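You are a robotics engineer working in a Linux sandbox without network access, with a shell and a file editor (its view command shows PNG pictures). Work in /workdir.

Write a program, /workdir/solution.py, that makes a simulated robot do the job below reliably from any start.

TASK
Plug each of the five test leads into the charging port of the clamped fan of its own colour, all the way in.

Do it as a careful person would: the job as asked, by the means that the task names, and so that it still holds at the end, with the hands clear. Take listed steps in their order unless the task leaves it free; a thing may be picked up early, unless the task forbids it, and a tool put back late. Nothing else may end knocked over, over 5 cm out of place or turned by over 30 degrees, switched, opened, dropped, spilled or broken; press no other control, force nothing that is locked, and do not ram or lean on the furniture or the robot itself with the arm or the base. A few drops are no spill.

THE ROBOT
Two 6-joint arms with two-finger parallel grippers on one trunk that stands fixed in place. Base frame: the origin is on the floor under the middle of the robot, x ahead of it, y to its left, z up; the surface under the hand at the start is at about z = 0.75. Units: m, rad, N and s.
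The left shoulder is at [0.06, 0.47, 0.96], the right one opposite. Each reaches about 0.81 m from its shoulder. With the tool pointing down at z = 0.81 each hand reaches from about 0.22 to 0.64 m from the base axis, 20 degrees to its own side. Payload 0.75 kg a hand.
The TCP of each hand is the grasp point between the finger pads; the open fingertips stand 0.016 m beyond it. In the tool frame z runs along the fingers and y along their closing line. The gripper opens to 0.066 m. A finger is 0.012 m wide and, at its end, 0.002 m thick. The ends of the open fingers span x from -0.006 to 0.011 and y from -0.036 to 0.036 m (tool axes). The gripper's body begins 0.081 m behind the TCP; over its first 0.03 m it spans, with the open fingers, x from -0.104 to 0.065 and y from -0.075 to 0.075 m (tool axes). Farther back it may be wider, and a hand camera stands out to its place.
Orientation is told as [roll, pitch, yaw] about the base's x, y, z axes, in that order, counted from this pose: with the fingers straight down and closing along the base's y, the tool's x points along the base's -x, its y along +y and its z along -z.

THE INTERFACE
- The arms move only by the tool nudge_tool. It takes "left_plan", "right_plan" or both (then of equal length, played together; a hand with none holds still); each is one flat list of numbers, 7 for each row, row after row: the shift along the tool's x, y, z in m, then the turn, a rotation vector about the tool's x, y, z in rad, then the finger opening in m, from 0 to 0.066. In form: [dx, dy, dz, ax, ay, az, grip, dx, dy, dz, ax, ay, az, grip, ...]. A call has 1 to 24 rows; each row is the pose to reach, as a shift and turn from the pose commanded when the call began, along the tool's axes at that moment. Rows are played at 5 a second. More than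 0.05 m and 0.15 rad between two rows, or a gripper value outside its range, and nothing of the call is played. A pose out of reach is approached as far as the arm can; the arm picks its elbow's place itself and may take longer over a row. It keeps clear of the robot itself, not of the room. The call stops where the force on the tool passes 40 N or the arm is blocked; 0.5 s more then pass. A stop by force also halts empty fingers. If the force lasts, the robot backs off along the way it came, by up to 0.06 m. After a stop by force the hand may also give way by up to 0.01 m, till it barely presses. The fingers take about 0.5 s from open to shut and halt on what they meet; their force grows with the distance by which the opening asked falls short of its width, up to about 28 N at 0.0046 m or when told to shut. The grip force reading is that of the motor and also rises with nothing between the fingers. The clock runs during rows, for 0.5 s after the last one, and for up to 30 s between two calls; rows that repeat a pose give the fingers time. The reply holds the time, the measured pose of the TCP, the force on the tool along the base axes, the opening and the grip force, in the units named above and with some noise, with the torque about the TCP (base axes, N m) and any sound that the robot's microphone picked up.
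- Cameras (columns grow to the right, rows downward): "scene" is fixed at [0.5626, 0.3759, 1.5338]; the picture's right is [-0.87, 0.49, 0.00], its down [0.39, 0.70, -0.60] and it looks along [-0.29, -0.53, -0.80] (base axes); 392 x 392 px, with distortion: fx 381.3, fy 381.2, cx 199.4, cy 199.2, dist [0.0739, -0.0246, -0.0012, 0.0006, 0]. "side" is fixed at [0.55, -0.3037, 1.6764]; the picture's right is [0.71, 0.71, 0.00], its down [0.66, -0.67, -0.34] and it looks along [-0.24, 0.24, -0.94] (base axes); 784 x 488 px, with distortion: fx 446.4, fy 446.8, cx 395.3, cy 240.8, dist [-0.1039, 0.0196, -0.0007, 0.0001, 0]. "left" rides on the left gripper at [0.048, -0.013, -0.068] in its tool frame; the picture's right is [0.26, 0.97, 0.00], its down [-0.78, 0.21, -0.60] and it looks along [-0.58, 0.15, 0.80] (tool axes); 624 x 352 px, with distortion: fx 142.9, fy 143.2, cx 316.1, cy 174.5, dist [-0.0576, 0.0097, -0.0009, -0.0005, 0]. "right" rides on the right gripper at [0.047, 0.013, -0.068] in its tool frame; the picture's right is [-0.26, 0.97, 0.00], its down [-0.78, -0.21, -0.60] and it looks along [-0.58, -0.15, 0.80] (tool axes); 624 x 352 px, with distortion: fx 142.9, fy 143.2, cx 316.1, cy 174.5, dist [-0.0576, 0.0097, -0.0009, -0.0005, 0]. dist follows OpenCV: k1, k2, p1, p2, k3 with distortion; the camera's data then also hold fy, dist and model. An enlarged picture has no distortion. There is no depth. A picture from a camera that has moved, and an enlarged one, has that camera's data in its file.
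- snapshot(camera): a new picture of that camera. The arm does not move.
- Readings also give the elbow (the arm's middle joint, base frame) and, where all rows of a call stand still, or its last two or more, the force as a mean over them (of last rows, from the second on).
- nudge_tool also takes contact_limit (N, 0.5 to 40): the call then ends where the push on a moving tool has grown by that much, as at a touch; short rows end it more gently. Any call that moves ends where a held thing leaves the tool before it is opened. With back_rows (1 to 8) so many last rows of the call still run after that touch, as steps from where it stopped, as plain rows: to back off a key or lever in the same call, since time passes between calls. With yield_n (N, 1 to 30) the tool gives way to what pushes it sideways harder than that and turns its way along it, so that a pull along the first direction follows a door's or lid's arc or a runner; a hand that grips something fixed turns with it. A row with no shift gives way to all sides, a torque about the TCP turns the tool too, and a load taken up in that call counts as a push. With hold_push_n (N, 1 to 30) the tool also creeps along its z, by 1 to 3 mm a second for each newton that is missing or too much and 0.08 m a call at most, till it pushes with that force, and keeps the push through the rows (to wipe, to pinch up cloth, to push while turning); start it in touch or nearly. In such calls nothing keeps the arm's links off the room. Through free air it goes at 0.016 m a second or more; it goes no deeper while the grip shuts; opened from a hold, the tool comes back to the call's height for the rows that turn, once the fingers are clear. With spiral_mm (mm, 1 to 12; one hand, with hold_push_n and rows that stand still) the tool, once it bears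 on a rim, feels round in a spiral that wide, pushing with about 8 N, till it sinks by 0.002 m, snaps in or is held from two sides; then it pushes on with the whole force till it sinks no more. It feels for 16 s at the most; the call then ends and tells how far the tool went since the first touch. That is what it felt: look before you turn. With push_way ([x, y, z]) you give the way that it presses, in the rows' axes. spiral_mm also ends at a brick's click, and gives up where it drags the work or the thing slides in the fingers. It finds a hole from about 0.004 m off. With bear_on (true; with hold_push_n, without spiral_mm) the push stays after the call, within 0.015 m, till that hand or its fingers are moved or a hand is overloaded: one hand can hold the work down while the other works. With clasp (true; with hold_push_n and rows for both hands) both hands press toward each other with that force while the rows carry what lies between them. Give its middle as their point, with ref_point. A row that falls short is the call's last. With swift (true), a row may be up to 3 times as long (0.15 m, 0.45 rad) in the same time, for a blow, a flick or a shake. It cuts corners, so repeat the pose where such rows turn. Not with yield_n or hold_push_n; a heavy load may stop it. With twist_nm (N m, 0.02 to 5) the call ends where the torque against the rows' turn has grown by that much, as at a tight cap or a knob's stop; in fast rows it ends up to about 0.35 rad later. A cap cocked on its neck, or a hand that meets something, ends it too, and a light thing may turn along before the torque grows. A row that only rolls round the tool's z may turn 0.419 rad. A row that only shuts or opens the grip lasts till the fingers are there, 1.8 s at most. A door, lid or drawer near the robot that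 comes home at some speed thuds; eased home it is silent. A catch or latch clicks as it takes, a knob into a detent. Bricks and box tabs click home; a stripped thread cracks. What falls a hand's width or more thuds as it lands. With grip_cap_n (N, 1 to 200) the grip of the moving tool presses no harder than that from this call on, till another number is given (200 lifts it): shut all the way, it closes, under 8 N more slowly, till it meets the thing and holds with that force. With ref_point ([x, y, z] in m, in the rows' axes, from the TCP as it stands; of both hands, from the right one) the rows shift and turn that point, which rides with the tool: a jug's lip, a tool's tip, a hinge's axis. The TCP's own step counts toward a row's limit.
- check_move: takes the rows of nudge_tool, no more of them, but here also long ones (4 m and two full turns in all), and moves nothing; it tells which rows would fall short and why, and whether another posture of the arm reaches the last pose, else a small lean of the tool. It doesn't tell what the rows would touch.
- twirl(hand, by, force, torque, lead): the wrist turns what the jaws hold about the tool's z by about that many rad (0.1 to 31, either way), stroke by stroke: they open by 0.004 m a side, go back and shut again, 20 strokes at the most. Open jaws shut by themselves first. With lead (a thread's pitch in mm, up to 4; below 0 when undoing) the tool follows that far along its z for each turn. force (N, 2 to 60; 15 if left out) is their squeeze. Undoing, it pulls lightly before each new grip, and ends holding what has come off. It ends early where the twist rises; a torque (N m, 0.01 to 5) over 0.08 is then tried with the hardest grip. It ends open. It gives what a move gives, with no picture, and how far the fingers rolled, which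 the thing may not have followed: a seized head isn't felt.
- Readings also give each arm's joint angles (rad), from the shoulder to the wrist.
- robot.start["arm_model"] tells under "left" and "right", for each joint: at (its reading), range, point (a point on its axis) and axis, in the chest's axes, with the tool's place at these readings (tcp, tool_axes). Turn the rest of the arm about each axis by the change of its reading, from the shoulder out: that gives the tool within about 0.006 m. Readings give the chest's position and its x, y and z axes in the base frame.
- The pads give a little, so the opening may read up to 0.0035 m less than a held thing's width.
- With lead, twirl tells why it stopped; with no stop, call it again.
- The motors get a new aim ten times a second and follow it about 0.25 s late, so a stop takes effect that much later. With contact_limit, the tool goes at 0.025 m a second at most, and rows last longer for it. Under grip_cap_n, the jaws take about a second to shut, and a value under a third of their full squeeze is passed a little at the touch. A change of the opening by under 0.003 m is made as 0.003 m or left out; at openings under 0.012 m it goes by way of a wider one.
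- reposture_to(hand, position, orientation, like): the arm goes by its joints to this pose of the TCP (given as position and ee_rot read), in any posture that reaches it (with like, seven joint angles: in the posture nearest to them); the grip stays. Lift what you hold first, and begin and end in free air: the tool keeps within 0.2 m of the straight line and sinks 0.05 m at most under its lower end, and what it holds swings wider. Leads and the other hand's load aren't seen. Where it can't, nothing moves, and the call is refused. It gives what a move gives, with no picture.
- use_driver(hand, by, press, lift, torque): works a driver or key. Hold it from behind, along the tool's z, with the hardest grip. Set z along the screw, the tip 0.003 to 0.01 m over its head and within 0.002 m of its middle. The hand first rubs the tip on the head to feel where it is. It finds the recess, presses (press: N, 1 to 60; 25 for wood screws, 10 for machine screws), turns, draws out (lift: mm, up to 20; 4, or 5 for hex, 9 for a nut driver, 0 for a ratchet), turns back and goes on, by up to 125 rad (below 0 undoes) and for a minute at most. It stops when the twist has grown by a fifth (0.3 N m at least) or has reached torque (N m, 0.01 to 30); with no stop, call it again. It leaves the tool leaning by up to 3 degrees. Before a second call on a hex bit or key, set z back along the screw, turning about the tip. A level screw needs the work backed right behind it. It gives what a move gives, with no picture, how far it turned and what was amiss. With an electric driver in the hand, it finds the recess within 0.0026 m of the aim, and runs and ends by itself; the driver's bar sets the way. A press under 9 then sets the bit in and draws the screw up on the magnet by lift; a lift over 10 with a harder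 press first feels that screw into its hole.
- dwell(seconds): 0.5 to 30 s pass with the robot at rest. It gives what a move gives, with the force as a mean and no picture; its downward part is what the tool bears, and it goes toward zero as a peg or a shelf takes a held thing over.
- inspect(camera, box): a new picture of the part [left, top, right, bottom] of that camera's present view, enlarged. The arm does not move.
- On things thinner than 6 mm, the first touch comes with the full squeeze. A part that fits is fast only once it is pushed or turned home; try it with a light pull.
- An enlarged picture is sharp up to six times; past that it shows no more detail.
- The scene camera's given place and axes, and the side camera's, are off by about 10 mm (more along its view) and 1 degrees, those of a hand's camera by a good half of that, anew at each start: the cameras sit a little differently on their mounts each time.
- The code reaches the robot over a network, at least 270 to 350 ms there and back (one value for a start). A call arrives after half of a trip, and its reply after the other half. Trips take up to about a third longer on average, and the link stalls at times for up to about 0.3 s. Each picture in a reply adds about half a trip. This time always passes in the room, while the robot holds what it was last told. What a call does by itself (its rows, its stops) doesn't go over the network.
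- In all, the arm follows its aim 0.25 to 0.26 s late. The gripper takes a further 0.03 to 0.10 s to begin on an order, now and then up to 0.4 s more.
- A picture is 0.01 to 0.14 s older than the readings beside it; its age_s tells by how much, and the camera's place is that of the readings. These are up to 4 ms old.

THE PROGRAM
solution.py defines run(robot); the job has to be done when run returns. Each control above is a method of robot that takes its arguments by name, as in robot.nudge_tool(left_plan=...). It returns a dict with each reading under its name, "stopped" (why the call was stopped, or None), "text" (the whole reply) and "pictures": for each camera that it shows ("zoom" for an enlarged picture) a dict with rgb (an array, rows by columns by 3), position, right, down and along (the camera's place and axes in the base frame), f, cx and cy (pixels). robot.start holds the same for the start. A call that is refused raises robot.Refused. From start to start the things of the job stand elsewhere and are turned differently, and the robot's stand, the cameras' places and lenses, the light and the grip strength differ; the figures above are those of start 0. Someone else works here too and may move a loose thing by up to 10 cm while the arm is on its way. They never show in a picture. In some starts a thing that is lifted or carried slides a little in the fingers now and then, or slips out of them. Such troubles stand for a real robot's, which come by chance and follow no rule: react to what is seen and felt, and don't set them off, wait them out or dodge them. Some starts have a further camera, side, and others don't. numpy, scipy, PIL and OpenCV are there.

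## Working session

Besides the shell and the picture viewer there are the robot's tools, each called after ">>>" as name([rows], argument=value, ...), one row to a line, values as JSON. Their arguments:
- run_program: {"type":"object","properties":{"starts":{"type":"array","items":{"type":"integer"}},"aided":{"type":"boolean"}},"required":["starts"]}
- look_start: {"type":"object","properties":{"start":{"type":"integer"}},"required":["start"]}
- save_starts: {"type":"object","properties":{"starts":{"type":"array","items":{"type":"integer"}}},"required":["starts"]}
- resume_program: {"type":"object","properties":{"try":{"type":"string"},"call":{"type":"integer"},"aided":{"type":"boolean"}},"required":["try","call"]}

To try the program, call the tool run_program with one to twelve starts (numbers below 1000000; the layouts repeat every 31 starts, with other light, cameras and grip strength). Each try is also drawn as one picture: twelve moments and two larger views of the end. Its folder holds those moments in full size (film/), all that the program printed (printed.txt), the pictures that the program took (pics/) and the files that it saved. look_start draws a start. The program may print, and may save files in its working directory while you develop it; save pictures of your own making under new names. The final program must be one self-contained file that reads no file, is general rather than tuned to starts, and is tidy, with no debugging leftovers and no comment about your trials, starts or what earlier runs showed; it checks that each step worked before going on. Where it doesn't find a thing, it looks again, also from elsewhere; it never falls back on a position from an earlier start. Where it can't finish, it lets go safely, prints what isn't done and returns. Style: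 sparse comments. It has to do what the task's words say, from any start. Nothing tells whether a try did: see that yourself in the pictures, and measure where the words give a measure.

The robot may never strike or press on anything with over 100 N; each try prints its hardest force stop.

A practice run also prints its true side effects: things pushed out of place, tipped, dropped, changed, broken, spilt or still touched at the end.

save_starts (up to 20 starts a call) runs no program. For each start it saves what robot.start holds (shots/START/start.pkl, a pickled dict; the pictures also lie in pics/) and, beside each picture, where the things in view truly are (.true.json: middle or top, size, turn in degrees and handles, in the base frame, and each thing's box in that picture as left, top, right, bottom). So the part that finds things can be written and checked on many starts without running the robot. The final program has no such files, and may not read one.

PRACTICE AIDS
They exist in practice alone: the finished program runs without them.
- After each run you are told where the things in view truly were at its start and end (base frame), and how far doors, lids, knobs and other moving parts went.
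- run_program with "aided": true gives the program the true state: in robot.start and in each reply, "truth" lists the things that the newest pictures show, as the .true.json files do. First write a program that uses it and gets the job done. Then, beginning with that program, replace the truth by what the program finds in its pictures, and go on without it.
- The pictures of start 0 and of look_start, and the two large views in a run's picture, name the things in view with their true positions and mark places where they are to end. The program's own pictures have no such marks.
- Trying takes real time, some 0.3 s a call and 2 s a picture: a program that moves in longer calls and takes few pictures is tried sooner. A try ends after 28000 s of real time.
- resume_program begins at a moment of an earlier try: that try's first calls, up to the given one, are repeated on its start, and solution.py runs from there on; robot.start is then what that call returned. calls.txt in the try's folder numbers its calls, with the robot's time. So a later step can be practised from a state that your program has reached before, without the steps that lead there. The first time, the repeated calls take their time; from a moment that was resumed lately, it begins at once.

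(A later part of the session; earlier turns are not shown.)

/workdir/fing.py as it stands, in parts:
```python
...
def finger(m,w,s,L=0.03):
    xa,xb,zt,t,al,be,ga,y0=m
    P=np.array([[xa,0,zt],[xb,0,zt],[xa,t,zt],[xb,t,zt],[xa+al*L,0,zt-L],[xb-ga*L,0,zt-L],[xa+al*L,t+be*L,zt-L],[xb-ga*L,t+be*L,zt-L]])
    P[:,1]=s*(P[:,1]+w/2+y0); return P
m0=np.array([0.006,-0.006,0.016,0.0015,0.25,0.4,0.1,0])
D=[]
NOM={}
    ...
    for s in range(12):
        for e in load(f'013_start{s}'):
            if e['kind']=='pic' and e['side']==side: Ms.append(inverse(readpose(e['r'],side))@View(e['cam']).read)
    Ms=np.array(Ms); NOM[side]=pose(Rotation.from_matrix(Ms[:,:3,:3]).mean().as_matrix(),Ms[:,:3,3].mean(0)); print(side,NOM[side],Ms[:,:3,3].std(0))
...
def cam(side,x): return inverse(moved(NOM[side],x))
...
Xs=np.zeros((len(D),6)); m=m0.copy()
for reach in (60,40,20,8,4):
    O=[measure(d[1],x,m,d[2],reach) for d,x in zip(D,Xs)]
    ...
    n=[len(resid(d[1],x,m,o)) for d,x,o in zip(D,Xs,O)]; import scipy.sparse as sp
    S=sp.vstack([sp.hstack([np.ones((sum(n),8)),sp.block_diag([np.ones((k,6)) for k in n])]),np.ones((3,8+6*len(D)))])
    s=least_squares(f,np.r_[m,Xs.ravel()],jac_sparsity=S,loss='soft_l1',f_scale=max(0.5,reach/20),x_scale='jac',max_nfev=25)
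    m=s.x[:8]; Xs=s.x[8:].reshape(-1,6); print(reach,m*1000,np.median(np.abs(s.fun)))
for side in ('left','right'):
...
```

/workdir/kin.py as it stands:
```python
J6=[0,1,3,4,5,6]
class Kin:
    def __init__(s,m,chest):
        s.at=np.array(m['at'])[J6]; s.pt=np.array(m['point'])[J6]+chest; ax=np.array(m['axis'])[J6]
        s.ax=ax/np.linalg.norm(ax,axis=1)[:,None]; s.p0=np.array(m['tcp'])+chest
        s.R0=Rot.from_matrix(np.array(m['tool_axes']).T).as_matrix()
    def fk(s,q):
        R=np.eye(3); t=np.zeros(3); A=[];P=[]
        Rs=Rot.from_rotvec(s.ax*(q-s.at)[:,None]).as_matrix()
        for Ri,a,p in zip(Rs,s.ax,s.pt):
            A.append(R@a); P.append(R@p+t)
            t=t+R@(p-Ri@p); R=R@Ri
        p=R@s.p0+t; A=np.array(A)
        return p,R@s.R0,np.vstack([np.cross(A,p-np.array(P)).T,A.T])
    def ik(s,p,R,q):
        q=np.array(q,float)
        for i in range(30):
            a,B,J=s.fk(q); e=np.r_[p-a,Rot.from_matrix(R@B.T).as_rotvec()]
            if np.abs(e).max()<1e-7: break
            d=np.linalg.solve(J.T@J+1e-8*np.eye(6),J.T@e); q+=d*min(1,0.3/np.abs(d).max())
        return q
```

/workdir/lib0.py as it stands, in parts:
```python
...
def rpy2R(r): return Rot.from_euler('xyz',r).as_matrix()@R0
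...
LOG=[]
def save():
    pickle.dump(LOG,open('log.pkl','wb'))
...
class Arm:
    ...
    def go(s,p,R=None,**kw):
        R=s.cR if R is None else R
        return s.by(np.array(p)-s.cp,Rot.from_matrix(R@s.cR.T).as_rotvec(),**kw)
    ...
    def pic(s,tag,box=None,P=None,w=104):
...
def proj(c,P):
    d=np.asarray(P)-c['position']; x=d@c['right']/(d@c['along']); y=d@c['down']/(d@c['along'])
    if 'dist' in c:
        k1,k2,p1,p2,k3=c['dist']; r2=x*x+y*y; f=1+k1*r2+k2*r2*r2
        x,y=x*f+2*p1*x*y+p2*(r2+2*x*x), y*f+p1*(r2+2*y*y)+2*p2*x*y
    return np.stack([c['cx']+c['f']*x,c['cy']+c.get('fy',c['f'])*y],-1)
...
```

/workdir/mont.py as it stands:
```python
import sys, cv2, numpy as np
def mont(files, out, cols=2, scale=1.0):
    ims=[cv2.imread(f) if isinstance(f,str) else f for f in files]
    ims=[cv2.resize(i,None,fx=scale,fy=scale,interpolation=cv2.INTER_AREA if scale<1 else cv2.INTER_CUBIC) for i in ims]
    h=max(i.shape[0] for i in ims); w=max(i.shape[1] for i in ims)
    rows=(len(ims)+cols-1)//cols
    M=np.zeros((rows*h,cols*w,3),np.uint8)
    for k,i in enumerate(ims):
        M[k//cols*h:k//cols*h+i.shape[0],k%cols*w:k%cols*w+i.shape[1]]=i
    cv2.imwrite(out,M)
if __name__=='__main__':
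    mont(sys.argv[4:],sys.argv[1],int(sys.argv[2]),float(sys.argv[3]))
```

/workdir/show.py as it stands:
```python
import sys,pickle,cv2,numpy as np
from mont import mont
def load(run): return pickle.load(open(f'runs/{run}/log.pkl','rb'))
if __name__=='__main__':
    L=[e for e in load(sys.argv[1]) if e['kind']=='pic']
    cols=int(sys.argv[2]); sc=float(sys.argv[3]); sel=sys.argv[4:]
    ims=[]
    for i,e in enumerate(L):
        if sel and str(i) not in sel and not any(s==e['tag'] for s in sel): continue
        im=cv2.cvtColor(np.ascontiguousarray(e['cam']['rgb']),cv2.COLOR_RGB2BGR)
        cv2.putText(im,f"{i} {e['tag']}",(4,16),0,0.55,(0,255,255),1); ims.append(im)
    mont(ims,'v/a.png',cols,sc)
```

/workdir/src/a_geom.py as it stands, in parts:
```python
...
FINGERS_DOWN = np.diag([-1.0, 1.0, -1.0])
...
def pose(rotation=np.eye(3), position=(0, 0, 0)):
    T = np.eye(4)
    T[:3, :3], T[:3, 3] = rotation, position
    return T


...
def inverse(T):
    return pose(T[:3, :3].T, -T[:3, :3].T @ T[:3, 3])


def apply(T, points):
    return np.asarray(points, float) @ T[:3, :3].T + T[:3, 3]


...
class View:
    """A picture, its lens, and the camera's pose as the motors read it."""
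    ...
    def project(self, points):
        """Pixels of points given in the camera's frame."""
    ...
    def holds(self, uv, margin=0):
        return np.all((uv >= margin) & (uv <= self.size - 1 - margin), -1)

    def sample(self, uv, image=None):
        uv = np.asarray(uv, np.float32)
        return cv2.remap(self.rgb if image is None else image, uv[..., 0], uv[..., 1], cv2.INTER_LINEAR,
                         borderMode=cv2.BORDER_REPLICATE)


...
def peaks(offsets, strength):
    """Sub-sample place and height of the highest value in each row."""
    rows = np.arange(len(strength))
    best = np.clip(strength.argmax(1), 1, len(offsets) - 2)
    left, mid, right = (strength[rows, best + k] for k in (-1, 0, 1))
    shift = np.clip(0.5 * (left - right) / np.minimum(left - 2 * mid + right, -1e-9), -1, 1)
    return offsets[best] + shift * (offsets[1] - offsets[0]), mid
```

View /workdir/v/a.png

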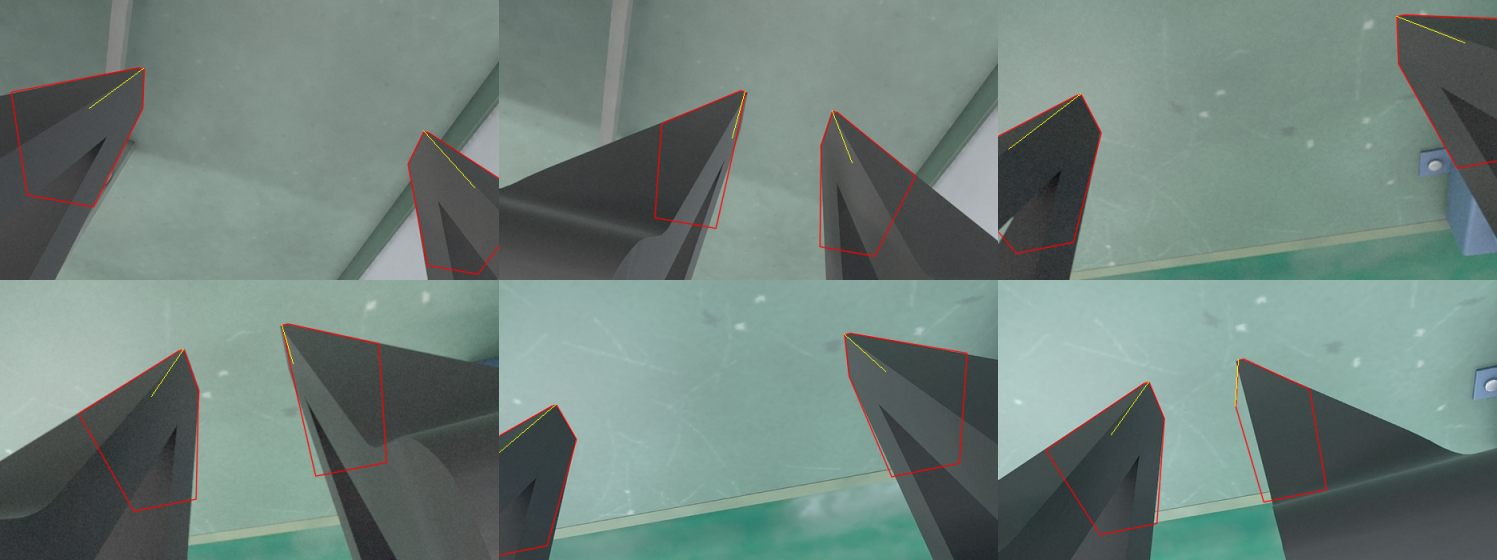

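```bash
cd /workdir; cat > t.py <<'E'
exec(open('src/a_geom.py').read())
from show import load
import pickle
np.set_printoptions(precision=5,suppress=True,linewidth=160)
def readpose(r,side): return pose(Rotation.from_euler('xyz',r[side+'_ee_rot']).as_matrix()@FINGERS_DOWN,r[side+'_position'])
for side in ('left','right'):
    Ms=[]
    for s in range(12):
        d=pickle.load(open(f'shots/{s}/start.pkl','rb')); Ms.append(inverse(readpose(d,side))@View(d['pictures'][side]).read)
    Ms=np.array(Ms); print(side,Ms[:,:3,3].mean(0),Ms[:,:3,3].std(0),Rotation.from_matrix(Ms[:,:3,:3]).mean().as_matrix())
    for run in ('013_start0','013_start1','012_start0'):
      print(np.array([1000*((inverse(readpose(e['r'],side))@View(e['cam']).read)[:3,3]-Ms[:,:3,3].mean(0)) for e in load(run) if e['kind']=='pic' and e['side']==side][:7]).round(1).tolist())
E
python3 t.py
sed -i 's/xa,xb,zt,t,al,be,ga,y0=m/xa,xb,zt,t,al,be,ga,y0,le=m/; s/P\[:,1\]=s\*(P\[:,1\]+w\/2+y0)/P[:,1]=s*(P[:,1]+w\/2+y0+le*(zt-P[:,2]))/; s/0.25,0.4,0.1,0\])/0.25,0.35,0.13,0,0.02])/; s/z\[:8\]/z[:9]/; s/z\[8:\]/z[9:]/; s/sum(n),8/sum(n),9/; s/3,8+6/3,9+6/; s/s.x\[:8\]; Xs=s.x\[8:\]/s.x[:9]; Xs=s.x[9:]/; s/(60,40,20,8,4)/(60,30,10,4,3)/; s/; print(side,NOM.*//; s/0.006,-0.006,0.016,0.0015/0.006,-0.0045,0.016,0.0012/' fing.py
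python3 - <<'E'
s=open('/workdir/fing.py').read()
s=s.replace("""        for e in load(f'013_start{s}'):
            if e['kind']=='pic' and e['side']==side: Ms.append(inverse(readpose(e['r'],side))@View(e['cam']).read)""","""        d=pickle.load(open(f'shots/{s}/start.pkl','rb')); Ms.append(inverse(readpose(d,side))@View(d['pictures'][side]).read)""")
s=s.replace("x_scale='jac',max_nfev=25","x_scale='jac',max_nfev=25,tr_options=dict(atol=1e-10,btol=1e-10)")
open('/workdir/fing.py','w').write(s)
E
time python3 fing.py
```

```text
left [ 0.04753 -0.01259 -0.06703] [0.00036 0.00036 0.00026] [[ 0.25608 -0.77578 -0.5767 ]
 [ 0.96666  0.20526  0.15311]
 [-0.0004  -0.59668  0.80248]]
[[0.2, 0.5, -0.3], [-0.4, 0.3, -0.3], [-0.1, 0.1, 0.0], [-0.3, 0.5, 0.2], [-0.2, 0.6, 0.1]]
[[0.4, -0.4, -0.4], [0.0, -0.3, 0.0], [0.4, -0.2, 0.0], [0.3, -0.6, -0.2], [0.6, -0.5, -0.2]]
[[-0.0, 0.2, -0.0], [-0.2, 0.6, 0.1], [-0.0, 0.3, -0.2], [-0.1, 0.1, -0.0], [-0.1, 0.1, 0.2], [-0.3, 0.3, 0.1], [-0.1, 0.3, -0.4]]
right [ 0.04757  0.01273 -0.06896] [0.0007  0.00076 0.0004 ] [[-0.25629 -0.7758  -0.57658]
 [ 0.9666  -0.20569 -0.15289]
 [ 0.00002 -0.59651  0.80261]]
[[0.2, -0.9, -0.1], [0.4, -0.8, -0.0], [0.4, -0.7, 0.3], [0.6, -0.7, 0.1], [0.6, -0.3, 0.4]]
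[[-0.9, 0.5, 0.5], [-0.8, 0.4, 0.3], [-0.5, 0.8, 0.2], [-0.6, 0.7, 0.2], [-0.7, 0.5, 0.2]]
[[0.2, -0.4, 0.0], [0.6, -0.8, -0.2], [0.3, -0.7, -0.1], [0.1, -0.9, -0.0], [0.3, -1.0, 0.0], [0.3, -0.9, -0.0], [0.3, -0.5, -0.2]]
60 [  5.9907  -3.3379  15.9018   3.2912 239.8416 277.2144 335.7042  -0.1309  86.1065] 0.8083678302807273
30 [  6.0002  -3.8655  16.       1.9808 208.0484 312.1647 367.7121  -0.0181 104.9504] 0.3017192269965703
10 [  6.0001  -4.0104  16.       1.6592 196.1529 347.3124 352.977   -0.045   97.3012] 0.19249045223755606
4 [  6.0001  -4.0179  16.       1.6288 194.1163 353.0518 350.7687  -0.0549  96.0568] 0.17728045541776877
3 [  6.0001  -4.0139  16.       1.6351 193.6656 353.7893 350.7355  -0.0592  95.8695] 0.17452771094532496
left
[[  7.8   2.6  -6.4  -0.6   0.3   0.1]
 [  4.1  -3.9  -1.1   0.5  -0.   -0. ]
 [  1.2  -2.4  -2.1   0.5   0.1  -0.5]
 [  3.8  -2.7 -13.2   0.5   0.1   0.4]
 [  2.5  -4.5  -0.1   0.5   0.2   0.1]
 [ -2.7   1.1  -4.1   0.3  -0.2  -0.6]
 [ -5.    3.9   7.4  -0.8   0.5  -0.2]
 [ -2.4  -5.2   6.9   0.6   0.   -0.5]
 [ -4.4  -2.6  -7.1   0.2   0.1   0. ]
 [ -7.2  -1.5  11.    0.   -0.3  -0.5]
 [  2.9   0.1  -7.8  -0.3   0.5   0. ]
 [ -3.    1.3  -7.9   0.4  -0.4   0.1]]
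mean [-0.2047 -1.1476 -2.0359  2.6782  1.3657 -2.2948]
right
[[ -5.7  -2.    0.8   0.8   0.2   0.2]
 [  0.9   7.   -1.8  -0.1   0.2   0.2]
 [ -1.7   0.6  -6.1   0.2   0.1   0.7]
 [ -4.6   0.9   6.8   0.2   0.1   0.1]
 [ -1.7   2.3  -4.8   0.6   0.3  -0.4]
 [ -2.8   6.8   3.8  -0.2  -0.1  -0.2]
 [ -2.5   0.2  10.7   0.2  -0.1  -0.3]
 [ -4.6  -3.2   5.8   2.6  -3.1  -1.4]
 [ -7.8  -3.6   1.8   0.2  -0.3  -0.3]
 [-10.8   1.5  11.5   0.3   0.3   0.2]
 [ -3.6   5.7   2.9  -0.1   0.    0.4]
 [ -1.7  -5.    7.3  -0.4   0.6  -0.3]]
mean [-3.887   0.9312  3.2181  6.4064 -2.306  -1.5807]
real	1m8.644s
user	1m14.471s
sys	0m0.256s
```

View /workdir/v/a.png

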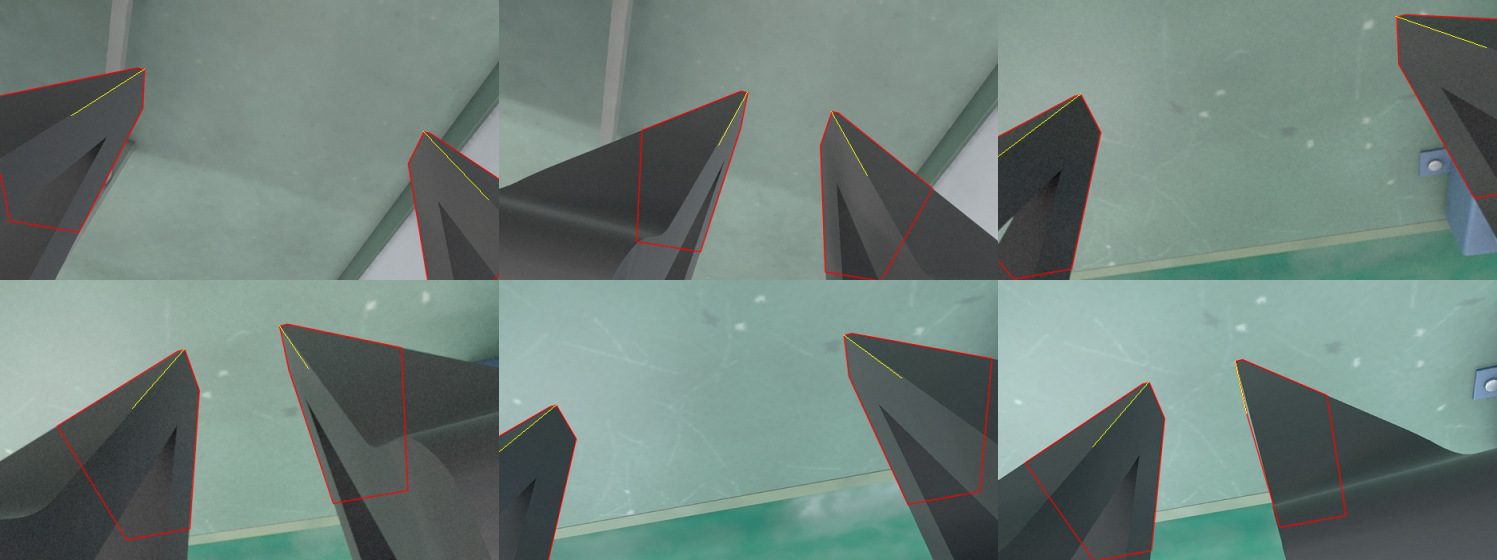

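```bash
cd /workdir
cat lib0.py kin.py > solution.py; cat >> solution.py <<'E'
def run(robot):
    rng=np.random.default_rng(1)
    LOG.append(dict(kind='start',r={k:v for k,v in robot.start.items() if k!='pictures'}))
    G=np.array(sorted([t['corners'][0] for t in robot.start['truth'] if 'lead' in t['name']],key=lambda p:p[1]))
    Ps=G+[-0.05,-0.016,0.061]
    Ar={s:Arm(robot,s) for s in ('left','right')}
    Ar['left'].go([0.3,0.36,1.05]); n=0
    for side,sg in (('right',-1),('left',1)):
        A=Ar[side]
        ks=[k for k in range(5) if sg*Ps[k][1]>-0.03]
        ks=sorted(ks,key=lambda k:-sg*Ps[k][1])
        A.go(Ps[ks[0]]+[-0.06,0,0.1],rpy2R([0,-0.35,0]))
        for k in ks:
            for d,pitch,yaw in (([-0.025,0,0.016],-0.35,0),([-0.09,0.02,-0.025],-0.35,rng.uniform(-.2,.2)),([-0.035,-0.02,0.06],-0.45,0)):
                A.go(Ps[k]+d,rpy2R([0,pitch,yaw]),hold=2); n+=1
                c=A.cam(); uv=proj(c,Ps)
                for j in range(5):
                    if j==k or (d[2]>0.05 and abs(j-k)<=2 and 40<uv[j,0]<590) or (d[2]<0 and abs(j-k)==1):
                        A.pic((n,j),P=Ps[j],w=130)
        A.go([0.3,sg*0.36,1.05],rpy2R([0,0,0]))
    save()
E
cat > src/c_port.py <<'E'


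# ---------------------------------------------------------------- ports

def find_port(view, camera, centre, search):
    """The port near `centre` (both in the fixture's frame): its pixel, apparent scale and contrast, or None."""
    step = 0.00015 if search < 0.008 else 0.00025
    n = int((search + 0.008) / step)
    ys, zs = np.meshgrid(*[np.arange(-n, n + 1) * step] * 2)
    to_camera = inverse(camera)
    uv = view.project(apply(to_camera, centre + ys[..., None] * Y + zs[..., None] * Z))
    grey = cv2.GaussianBlur(view.rgb.mean(2), (0, 0), 0.7)
    flat = view.sample(uv, grey)
    allowed = cv2.erode(view.holds(uv, 1).astype(np.uint8), np.ones((int(0.006 / step), int(0.012 / step)), np.uint8))
    allowed = (allowed > 0) & (np.hypot(ys, zs) <= search)
    best = (0.0,)
    for scale in (0.86, 0.93, 1.0, 1.07, 1.15) if search >= 0.008 else (1.0,):
        a, b = PORT_HALF * scale / step
        odd = lambda size: int(size / 2) * 2 + 1
        inner = np.log(cv2.blur(flat ** 2, (odd(1.8 * a), odd(1.5 * b))) ** 0.5 + 12)
        rim = PORT_RIM * scale / step
        level = np.log(cv2.blur(flat, (odd(1.8 * a), odd(0.6 * rim))) + 12)
        upright = np.log(cv2.blur(flat, (odd(0.6 * rim), odd(1.5 * b))) + 12)
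        sides = [np.roll(level, s * round(b + rim / 2), 0) for s in (-1, 1)]
        sides += [np.roll(upright, s * round(a + rim / 2), 1) for s in (-1, 1)]
        score = np.where(allowed, 0.7 * np.min(sides, 0) + 0.3 * np.mean(sides, 0) - inner, 0)
        row, column = np.unravel_index(score.argmax(), score.shape)
        best = max(best, (score[row, column], row, column, a, b))
    if best[0] < 0.3:
        return None
    score, row, column, a, b = best
    middle, half = np.array([column, row], float), np.array([a, b])
    for axis in (0, 1, 0, 1):
        lo, hi = np.round(middle[1 - axis] + np.array([-0.65, 0.65]) * half[1 - axis]).astype(int)
        slope = np.gradient((flat if axis == 0 else flat.T)[lo:hi + 1].mean(0))
        edges = []
        for sign in (-1, 1):
            near = round(middle[axis] + sign * half[axis]) + np.arange(-round(0.0007 / step), round(0.0005 / step) + 1)[::sign] * sign
            edges.append(peaks(near.astype(float), sign * slope[np.clip(near, 0, 2 * n)][None])[0][0])
        middle[axis], half[axis] = np.mean(edges), (edges[1] - edges[0]) / 2
    spot = centre + np.r_[0, (middle - n) * step]
    return view.project(apply(to_camera, spot)), half * step / PORT_HALF, score, spot
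E
```

```text
(no output)
```

>>> run_program(starts=[0,3,6,7], aided=true)

```text
start 0: the program ran to its end; ended at 65 s after 68 calls; force stops 0; side effects: none; picture: runs/014_start0/film.png
truly, at the start (base frame, m): black test lead middle [0.352, 0.086, 0.753]; black plug middle [0.348, 0.068, 0.754], turned -86.0 degrees; pink test lead middle [0.351, -0.006, 0.753]; pink plug middle [0.348, -0.033, 0.754], turned -86.0 degrees; white test lead middle [0.351, -0.095, 0.753]; white plug middle [0.348, -0.134, 0.754], turned -94.0 degrees; blue test lead middle [0.355, -0.18, 0.753]; blue plug middle [0.36, -0.218, 0.754], turned -90.0 degrees; yellow test lead middle [0.359, -0.237, 0.753]; yellow plug middle [0.376, -0.251, 0.754], turned -93.0 degrees
truly, at the end (base frame, m): black test lead middle [0.352, 0.086, 0.753]; black plug middle [0.348, 0.068, 0.754], turned -86.0 degrees; pink test lead middle [0.351, -0.006, 0.753]; pink plug middle [0.348, -0.033, 0.754], turned -86.0 degrees; white test lead middle [0.351, -0.095, 0.753]; white plug middle [0.348, -0.134, 0.754], turned -94.0 degrees; blue test lead middle [0.355, -0.18, 0.753]; blue plug middle [0.36, -0.218, 0.754], turned -90.0 degrees; yellow test lead middle [0.359, -0.237, 0.753]; yellow plug middle [0.376, -0.251, 0.754], turned -93.0 degrees

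start 3: the program ran to its end; ended at 56 s after 57 calls; force stops 0; side effects: none; picture: runs/014_start3/film.png
truly, at the start (base frame, m): black test lead middle [0.413, 0.131, 0.753]; black plug middle [0.436, 0.109, 0.754], turned -90.0 degrees; pink test lead middle [0.41, 0.054, 0.753]; pink plug middle [0.427, 0.033, 0.754], turned -91.0 degrees; white test lead middle [0.397, -0.018, 0.753]; white plug middle [0.37, -0.034, 0.754], turned -88.0 degrees; blue test lead middle [0.4, -0.119, 0.753]; blue plug middle [0.391, -0.157, 0.754], turned -96.0 degrees; yellow test lead middle [0.402, -0.197, 0.753]; yellow plug middle [0.403, -0.225, 0.754], turned -87.0 degrees
truly, at the end (base frame, m): black test lead middle [0.413, 0.131, 0.753]; black plug middle [0.436, 0.109, 0.754], turned -90.0 degrees; pink test lead middle [0.41, 0.054, 0.753]; pink plug middle [0.427, 0.033, 0.754], turned -91.0 degrees; white test lead middle [0.397, -0.018, 0.753]; white plug middle [0.37, -0.034, 0.754], turned -88.0 degrees; blue test lead middle [0.4, -0.119, 0.753]; blue plug middle [0.391, -0.157, 0.754], turned -96.0 degrees; yellow test lead middle [0.402, -0.197, 0.753]; yellow plug middle [0.403, -0.225, 0.754], turned -87.0 degrees

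start 6: the program ran to its end; ended at 68 s after 68 calls; force stops 0; side effects: none; picture: runs/014_start6/film.png
truly, at the start (base frame, m): black test lead middle [0.356, 0.219, 0.753]; black plug middle [0.366, 0.188, 0.754], turned -91.0 degrees; pink test lead middle [0.351, 0.161, 0.753]; pink plug middle [0.342, 0.137, 0.754], turned -97.0 degrees; white test lead middle [0.348, 0.082, 0.753]; white plug middle [0.326, 0.061, 0.754], turned -94.0 degrees; blue test lead middle [0.368, -0.033, 0.753]; blue plug middle [0.4, -0.062, 0.754], turned -85.0 degrees; yellow test lead middle [0.347, -0.107, 0.753]; yellow plug middle [0.331, -0.142, 0.754], turned -83.0 degrees
truly, at the end (base frame, m): black test lead middle [0.356, 0.219, 0.753]; black plug middle [0.366, 0.188, 0.754], turned -91.0 degrees; pink test lead middle [0.351, 0.161, 0.753]; pink plug middle [0.342, 0.137, 0.754], turned -97.0 degrees; white test lead middle [0.348, 0.082, 0.753]; white plug middle [0.326, 0.061, 0.754], turned -94.0 degrees; blue test lead middle [0.368, -0.033, 0.753]; blue plug middle [0.4, -0.062, 0.754], turned -85.0 degrees; yellow test lead middle [0.347, -0.107, 0.753]; yellow plug middle [0.331, -0.142, 0.754], turned -83.0 degrees

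start 7: the program ran to its end; ended at 55 s after 57 calls; force stops 0; side effects: none; picture: runs/014_start7/film.png
truly, at the start (base frame, m): black test lead middle [0.297, 0.117, 0.753]; black plug middle [0.276, 0.078, 0.754], turned -93.0 degrees; pink test lead middle [0.31, 0.045, 0.753]; pink plug middle [0.329, 0.021, 0.754], turned -89.0 degrees; white test lead middle [0.313, -0.02, 0.753]; white plug middle [0.333, -0.037, 0.754], turned -89.0 degrees; blue test lead middle [0.302, -0.112, 0.753]; blue plug middle [0.302, -0.139, 0.754], turned -92.0 degrees; yellow test lead middle [0.317, -0.229, 0.753]; yellow plug middle [0.345, -0.27, 0.754], turned -86.0 degrees
truly, at the end (base frame, m): black test lead middle [0.297, 0.117, 0.753]; black plug middle [0.276, 0.078, 0.754], turned -93.0 degrees; pink test lead middle [0.31, 0.045, 0.753]; pink plug middle [0.329, 0.021, 0.754], turned -89.0 degrees; white test lead middle [0.313, -0.02, 0.753]; white plug middle [0.333, -0.037, 0.754], turned -89.0 degrees; blue test lead middle [0.302, -0.112, 0.753]; blue plug middle [0.302, -0.139, 0.754], turned -92.0 degrees; yellow test lead middle [0.317, -0.229, 0.753]; yellow plug middle [0.345, -0.27, 0.754], turned -86.0 degrees
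```

```bash
cd /workdir; ls; ls runs | tail -30
```

```text
an1.py
an2.py
dev.py
fing.py
kin.py
lib0.py
mont.py
pics
plot.py
portfit.py
runs
shots
show.py
solution.py
src
start0
t.py
v
004_start0
005_start0
006_start0
007_start0
008_start0
009_start0
009_start1
009_start2
010_start0
011_start0
011_start8
012_start0
012_start4
012_start7
013_start0
013_start1
013_start10
013_start11
013_start2
013_start3
013_start4
013_start5
013_start6
013_start7
013_start8
013_start9
014_start0
014_start3
014_start6
014_start7
```

```bash
cd /workdir; cat lib0.py kin.py; cat src/a_geom.py src/c_port.py
```

```text
import numpy as np, cv2, pickle, time
from scipy.spatial.transform import Rotation as Rot
np.set_printoptions(precision=4,suppress=True,linewidth=160)
R0=np.diag([-1.,1.,-1.])
def rpy2R(r): return Rot.from_euler('xyz',r).as_matrix()@R0
def R2rpy(R): return Rot.from_matrix(R@R0).as_euler('xyz')
LOG=[]
def save():
    pickle.dump(LOG,open('log.pkl','wb'))
def extra(r):
    return [l for l in r['text'].split('\n') if not l.startswith(('left_','right_','chest','clock')) and 'joints allow' not in l]
class Arm:
    def __init__(s,robot,side):
        s.r=robot; s.side=side; s.last=robot.start; s.grip=0.066; s.verbose=True
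        s.cp,s.cR=s.meas()
    def meas(s): return np.array(s.last[s.side+'_position']), rpy2R(s.last[s.side+'_ee_rot'])
    def say(s,tag=''):
        r=s.last; p,R=s.meas()
        print(tag,'t',r['clock'],'p',p,'rot',r[s.side+'_ee_rot'],'cmd-p',np.round((s.cp-p)*1000,1),'F',r.get(s.side+'_mean force',r[s.side+'_wrist_force']),'w',r[s.side+'_width'],r[s.side+'_gripper_force'],*extra(r))
    def rows(s,rows,**kw):
        s.last=s.r.nudge_tool(**{s.side+'_plan':[float(x) for r in rows for x in r]},**kw)
        e=rows[-1]
        s.cp=s.cp+s.cR@np.array(e[:3]); s.cR=s.cR@Rot.from_rotvec(e[3:6]).as_matrix()
        LOG.append(dict(kind='move',side=s.side,rows=rows,kw=kw,cp=s.cp,cR=s.cR,r={k:v for k,v in s.last.items() if k!='pictures'}))
        if s.last['stopped'] or 'out of reach' in s.last['text']: s.cp,s.cR=s.meas()
        return s.last
    def by(s,d,w=(0,0,0),grip=None,step=0.04,astep=0.12,hold=0,**kw):
        if grip is not None: s.grip=grip
        d=s.cR.T@np.array(d,float); a=s.cR.T@np.array(w,float)
        n=max(1,int(np.ceil(np.linalg.norm(d)/step)),int(np.ceil(np.linalg.norm(a)/astep)))
        rows=[list(d*k/n)+list(a*k/n)+[s.grip] for k in range(1,n+1)]
        return s.rows(rows+[rows[-1]]*hold,**kw)
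    def go(s,p,R=None,**kw):
        R=s.cR if R is None else R
        return s.by(np.array(p)-s.cp,Rot.from_matrix(R@s.cR.T).as_rotvec(),**kw)
    def servo(s,p,R,n=3,tol=0.0005,**kw):
        for i in range(n):
            q,Q=s.meas()
            if np.linalg.norm(p-q)<tol: break
            s.by(np.array(p)-q,Rot.from_matrix(R@Q.T).as_rotvec(),**kw)
            if s.verbose: s.say('  servo')
    def pic(s,tag,box=None,P=None,w=104):
        if P is not None:
            u,v=proj(s.cam(),P); h=w*352/624
            u=np.clip(u,w/2,624-w/2); v=np.clip(v,h/2,352-h/2)
            box=[int(u-w/2),int(v-h/2),int(u+w/2),int(v+h/2)]
        r=s.r.snapshot(camera=s.side) if box is None else s.r.inspect(camera=s.side,box=box)
        c=list(r['pictures'].values())[0]
        LOG.append(dict(kind='pic',tag=tag,side=s.side,cam=c,box=box,r={k:v for k,v in s.last.items() if k!='pictures'},truth=r.get('truth')))
        return c
    def cam(s):
        c=s.r.start['pictures'].get(s.side) if not hasattr(s,'c0') else s.c0
        p,R=s.meas(); sg=1 if s.side=='right' else -1
        return dict(position=p+R@[0.0475,0.013*sg,-0.068],right=R@[-0.26*sg,0.966,0],down=R@[-0.776,-0.208*sg,-0.596],along=R@[-0.576,-0.154*sg,0.803],f=142.9,fy=143.2,cx=316.1,cy=174.5,dist=[-0.0576,0.0097,-0.0009,-0.0005,0])
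def proj(c,P):
    d=np.asarray(P)-c['position']; x=d@c['right']/(d@c['along']); y=d@c['down']/(d@c['along'])
    if 'dist' in c:
        k1,k2,p1,p2,k3=c['dist']; r2=x*x+y*y; f=1+k1*r2+k2*r2*r2
        x,y=x*f+2*p1*x*y+p2*(r2+2*x*x), y*f+p1*(r2+2*y*y)+2*p2*x*y
    return np.stack([c['cx']+c['f']*x,c['cy']+c.get('fy',c['f'])*y],-1)
def truth(r,name):
    for t in r.get('truth') or []:
        if t['name']==name: return t
J6=[0,1,3,4,5,6]
class Kin:
    def __init__(s,m,chest):
        s.at=np.array(m['at'])[J6]; s.pt=np.array(m['point'])[J6]+chest; ax=np.array(m['axis'])[J6]
        s.ax=ax/np.linalg.norm(ax,axis=1)[:,None]; s.p0=np.array(m['tcp'])+chest
        s.R0=Rot.from_matrix(np.array(m['tool_axes']).T).as_matrix()
    def fk(s,q):
        R=np.eye(3); t=np.zeros(3); A=[];P=[]
        Rs=Rot.from_rotvec(s.ax*(q-s.at)[:,None]).as_matrix()
        for Ri,a,p in zip(Rs,s.ax,s.pt):
            A.append(R@a); P.append(R@p+t)
            t=t+R@(p-Ri@p); R=R@Ri
        p=R@s.p0+t; A=np.array(A)
        return p,R@s.R0,np.vstack([np.cross(A,p-np.array(P)).T,A.T])
    def ik(s,p,R,q):
        q=np.array(q,float)
        for i in range(30):
            a,B,J=s.fk(q); e=np.r_[p-a,Rot.from_matrix(R@B.T).as_rotvec()]
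            if np.abs(e).max()<1e-7: break
            d=np.linalg.solve(J.T@J+1e-8*np.eye(6),J.T@e); q+=d*min(1,0.3/np.abs(d).max())
        return q
"""Plugs five coloured test leads into the charging ports of the clamped fans of the same colour."""
import itertools

import cv2
import numpy as np
from scipy.optimize import least_squares, linear_sum_assignment
from scipy.spatial.transform import Rotation

X, Y, Z = np.eye(3)
FINGERS_DOWN = np.diag([-1.0, 1.0, -1.0])


# ---------------------------------------------------------------- geometry

def turn(vector):
    return cv2.Rodrigues(np.asarray(vector, float))[0]


def pose(rotation=np.eye(3), position=(0, 0, 0)):
    T = np.eye(4)
    T[:3, :3], T[:3, 3] = rotation, position
    return T


def twist(v):
    return pose(turn(v[3:6]), v[:3])


def inverse(T):
    return pose(T[:3, :3].T, -T[:3, :3].T @ T[:3, 3])


def apply(T, points):
    return np.asarray(points, float) @ T[:3, :3].T + T[:3, 3]


def difference(A, B):
    """Shift and turn, in base axes, from pose A to pose B."""
    return np.r_[B[:3, 3] - A[:3, 3], Rotation.from_matrix(B[:3, :3] @ A[:3, :3].T).as_rotvec()]


def moved(T, step):
    return pose(turn(step[3:6]) @ T[:3, :3] if len(step) > 3 else T[:3, :3], T[:3, 3] + step[:3])


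def heading(T):
    return np.arctan2(T[1, 0], T[0, 0])


def norm(v):
    return float(np.linalg.norm(v))


class View:
    """A picture, its lens, and the camera's pose as the motors read it."""

    def __init__(self, picture):
        self.rgb = np.asarray(picture["rgb"], np.float32)
        self.f = np.array([picture["f"], picture.get("fy", picture["f"])], float)
        self.c = np.array([picture["cx"], picture["cy"]], float)
        self.dist = picture.get("dist")
        axes = np.array([picture["right"], picture["down"], picture["along"]], float).T
        self.read = pose(Rotation.from_matrix(axes).as_matrix(), picture["position"])
        self.size = np.array(self.rgb.shape[1::-1])

    def project(self, points):
        """Pixels of points given in the camera's frame."""
        xy = points[..., :2] / np.maximum(points[..., 2:], 1e-4)
        if self.dist is not None:
            k1, k2, p1, p2 = self.dist[:4]
            x, y = xy[..., 0], xy[..., 1]
            r2 = np.minimum(x * x + y * y, 9.0)
            k = 1 + k1 * r2 + k2 * r2 * r2
            xy = np.stack([x * k + 2 * p1 * x * y + p2 * (r2 + 2 * x * x),
                           y * k + p1 * (r2 + 2 * y * y) + 2 * p2 * x * y], -1)
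        return xy * self.f + self.c

    def holds(self, uv, margin=0):
        return np.all((uv >= margin) & (uv <= self.size - 1 - margin), -1)

    def sample(self, uv, image=None):
        uv = np.asarray(uv, np.float32)
        return cv2.remap(self.rgb if image is None else image, uv[..., 0], uv[..., 1], cv2.INTER_LINEAR,
                         borderMode=cv2.BORDER_REPLICATE)


def hull(uv):
    return cv2.convexHull(uv.astype(np.float32), returnPoints=False).ravel()


def depth_in(polygon, uv):
    """How far each pixel lies inside a convex polygon; negative outside."""
    edges = np.roll(polygon, -1, 0) - polygon
    normals = np.stack([-edges[:, 1], edges[:, 0]], 1) / (np.linalg.norm(edges, axis=1)[:, None] + 1e-9)
    normals *= np.sign(((polygon.mean(0) - polygon) * normals).sum(1))[:, None]
    return (uv @ normals.T - (polygon * normals).sum(1)).min(-1)


def outline(view, corners, spacing):
    """Points along the silhouette of a convex solid: mixing weights of its corners, and outward normals."""
    uv = view.project(corners)
    ring = hull(uv)
    ends = np.roll(ring, -1)
    lengths = np.linalg.norm(uv[ends] - uv[ring], axis=1)
    stations = np.r_[0, np.cumsum(lengths)]
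    along = np.arange(spacing / 2, stations[-1], spacing)
    edge = np.searchsorted(stations, along) - 1
    share = (along - stations[edge]) / lengths[edge]
    a, b = ring[edge], ends[edge]
    share = share / corners[b, 2] / (share / corners[b, 2] + (1 - share) / corners[a, 2])
    weights = np.zeros((len(along), len(corners)))
    weights[np.arange(len(along)), a] = 1 - share
    weights[np.arange(len(along)), b] = share
    tangents = (uv[b] - uv[a]) / lengths[edge, None]
    normals = np.stack([tangents[:, 1], -tangents[:, 0]], 1)
    normals *= np.sign(((uv[a] - uv[ring].mean(0)) * normals).sum(1))[:, None]
    return weights, normals


def profiles(view, image, uv, normals, reach, width=2):
    """Image values along each normal at half-pixel steps, averaged a little along the edge."""
    offsets = np.arange(-reach, reach + 0.01, 0.5)
    line = uv[:, None] + offsets[:, None] * normals[:, None]
    tangents = normals[:, None, ::-1] * [1, -1]
    return offsets, np.mean([view.sample(line + t * tangents, image) for t in range(-width, width + 1)], 0)


def peaks(offsets, strength):
    """Sub-sample place and height of the highest value in each row."""
    rows = np.arange(len(strength))
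    best = np.clip(strength.argmax(1), 1, len(offsets) - 2)
    left, mid, right = (strength[rows, best + k] for k in (-1, 0, 1))
    shift = np.clip(0.5 * (left - right) / np.minimum(left - 2 * mid + right, -1e-9), -1, 1)
    return offsets[best] + shift * (offsets[1] - offsets[0]), mid


# ---------------------------------------------------------------- ports

def find_port(view, camera, centre, search):
    """The port near `centre` (both in the fixture's frame): its pixel, apparent scale and contrast, or None."""
    step = 0.00015 if search < 0.008 else 0.00025
    n = int((search + 0.008) / step)
    ys, zs = np.meshgrid(*[np.arange(-n, n + 1) * step] * 2)
    to_camera = inverse(camera)
    uv = view.project(apply(to_camera, centre + ys[..., None] * Y + zs[..., None] * Z))
    grey = cv2.GaussianBlur(view.rgb.mean(2), (0, 0), 0.7)
    flat = view.sample(uv, grey)
    allowed = cv2.erode(view.holds(uv, 1).astype(np.uint8), np.ones((int(0.006 / step), int(0.012 / step)), np.uint8))
    allowed = (allowed > 0) & (np.hypot(ys, zs) <= search)
    best = (0.0,)
    for scale in (0.86, 0.93, 1.0, 1.07, 1.15) if search >= 0.008 else (1.0,):
        a, b = PORT_HALF * scale / step
        odd = lambda size: int(size / 2) * 2 + 1
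        inner = np.log(cv2.blur(flat ** 2, (odd(1.8 * a), odd(1.5 * b))) ** 0.5 + 12)
        rim = PORT_RIM * scale / step
        level = np.log(cv2.blur(flat, (odd(1.8 * a), odd(0.6 * rim))) + 12)
        upright = np.log(cv2.blur(flat, (odd(0.6 * rim), odd(1.5 * b))) + 12)
        sides = [np.roll(level, s * round(b + rim / 2), 0) for s in (-1, 1)]
        sides += [np.roll(upright, s * round(a + rim / 2), 1) for s in (-1, 1)]
        score = np.where(allowed, 0.7 * np.min(sides, 0) + 0.3 * np.mean(sides, 0) - inner, 0)
        row, column = np.unravel_index(score.argmax(), score.shape)
        best = max(best, (score[row, column], row, column, a, b))
    if best[0] < 0.3:
        return None
    score, row, column, a, b = best
    middle, half = np.array([column, row], float), np.array([a, b])
    for axis in (0, 1, 0, 1):
        lo, hi = np.round(middle[1 - axis] + np.array([-0.65, 0.65]) * half[1 - axis]).astype(int)
        slope = np.gradient((flat if axis == 0 else flat.T)[lo:hi + 1].mean(0))
        edges = []
        for sign in (-1, 1):
            near = round(middle[axis] + sign * half[axis]) + np.arange(-round(0.0007 / step), round(0.0005 / step) + 1)[::sign] * sign
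            edges.append(peaks(near.astype(float), sign * slope[np.clip(near, 0, 2 * n)][None])[0][0])
        middle[axis], half[axis] = np.mean(edges), (edges[1] - edges[0]) / 2
    spot = centre + np.r_[0, (middle - n) * step]
    return view.project(apply(to_camera, spot)), half * step / PORT_HALF, score, spot
```

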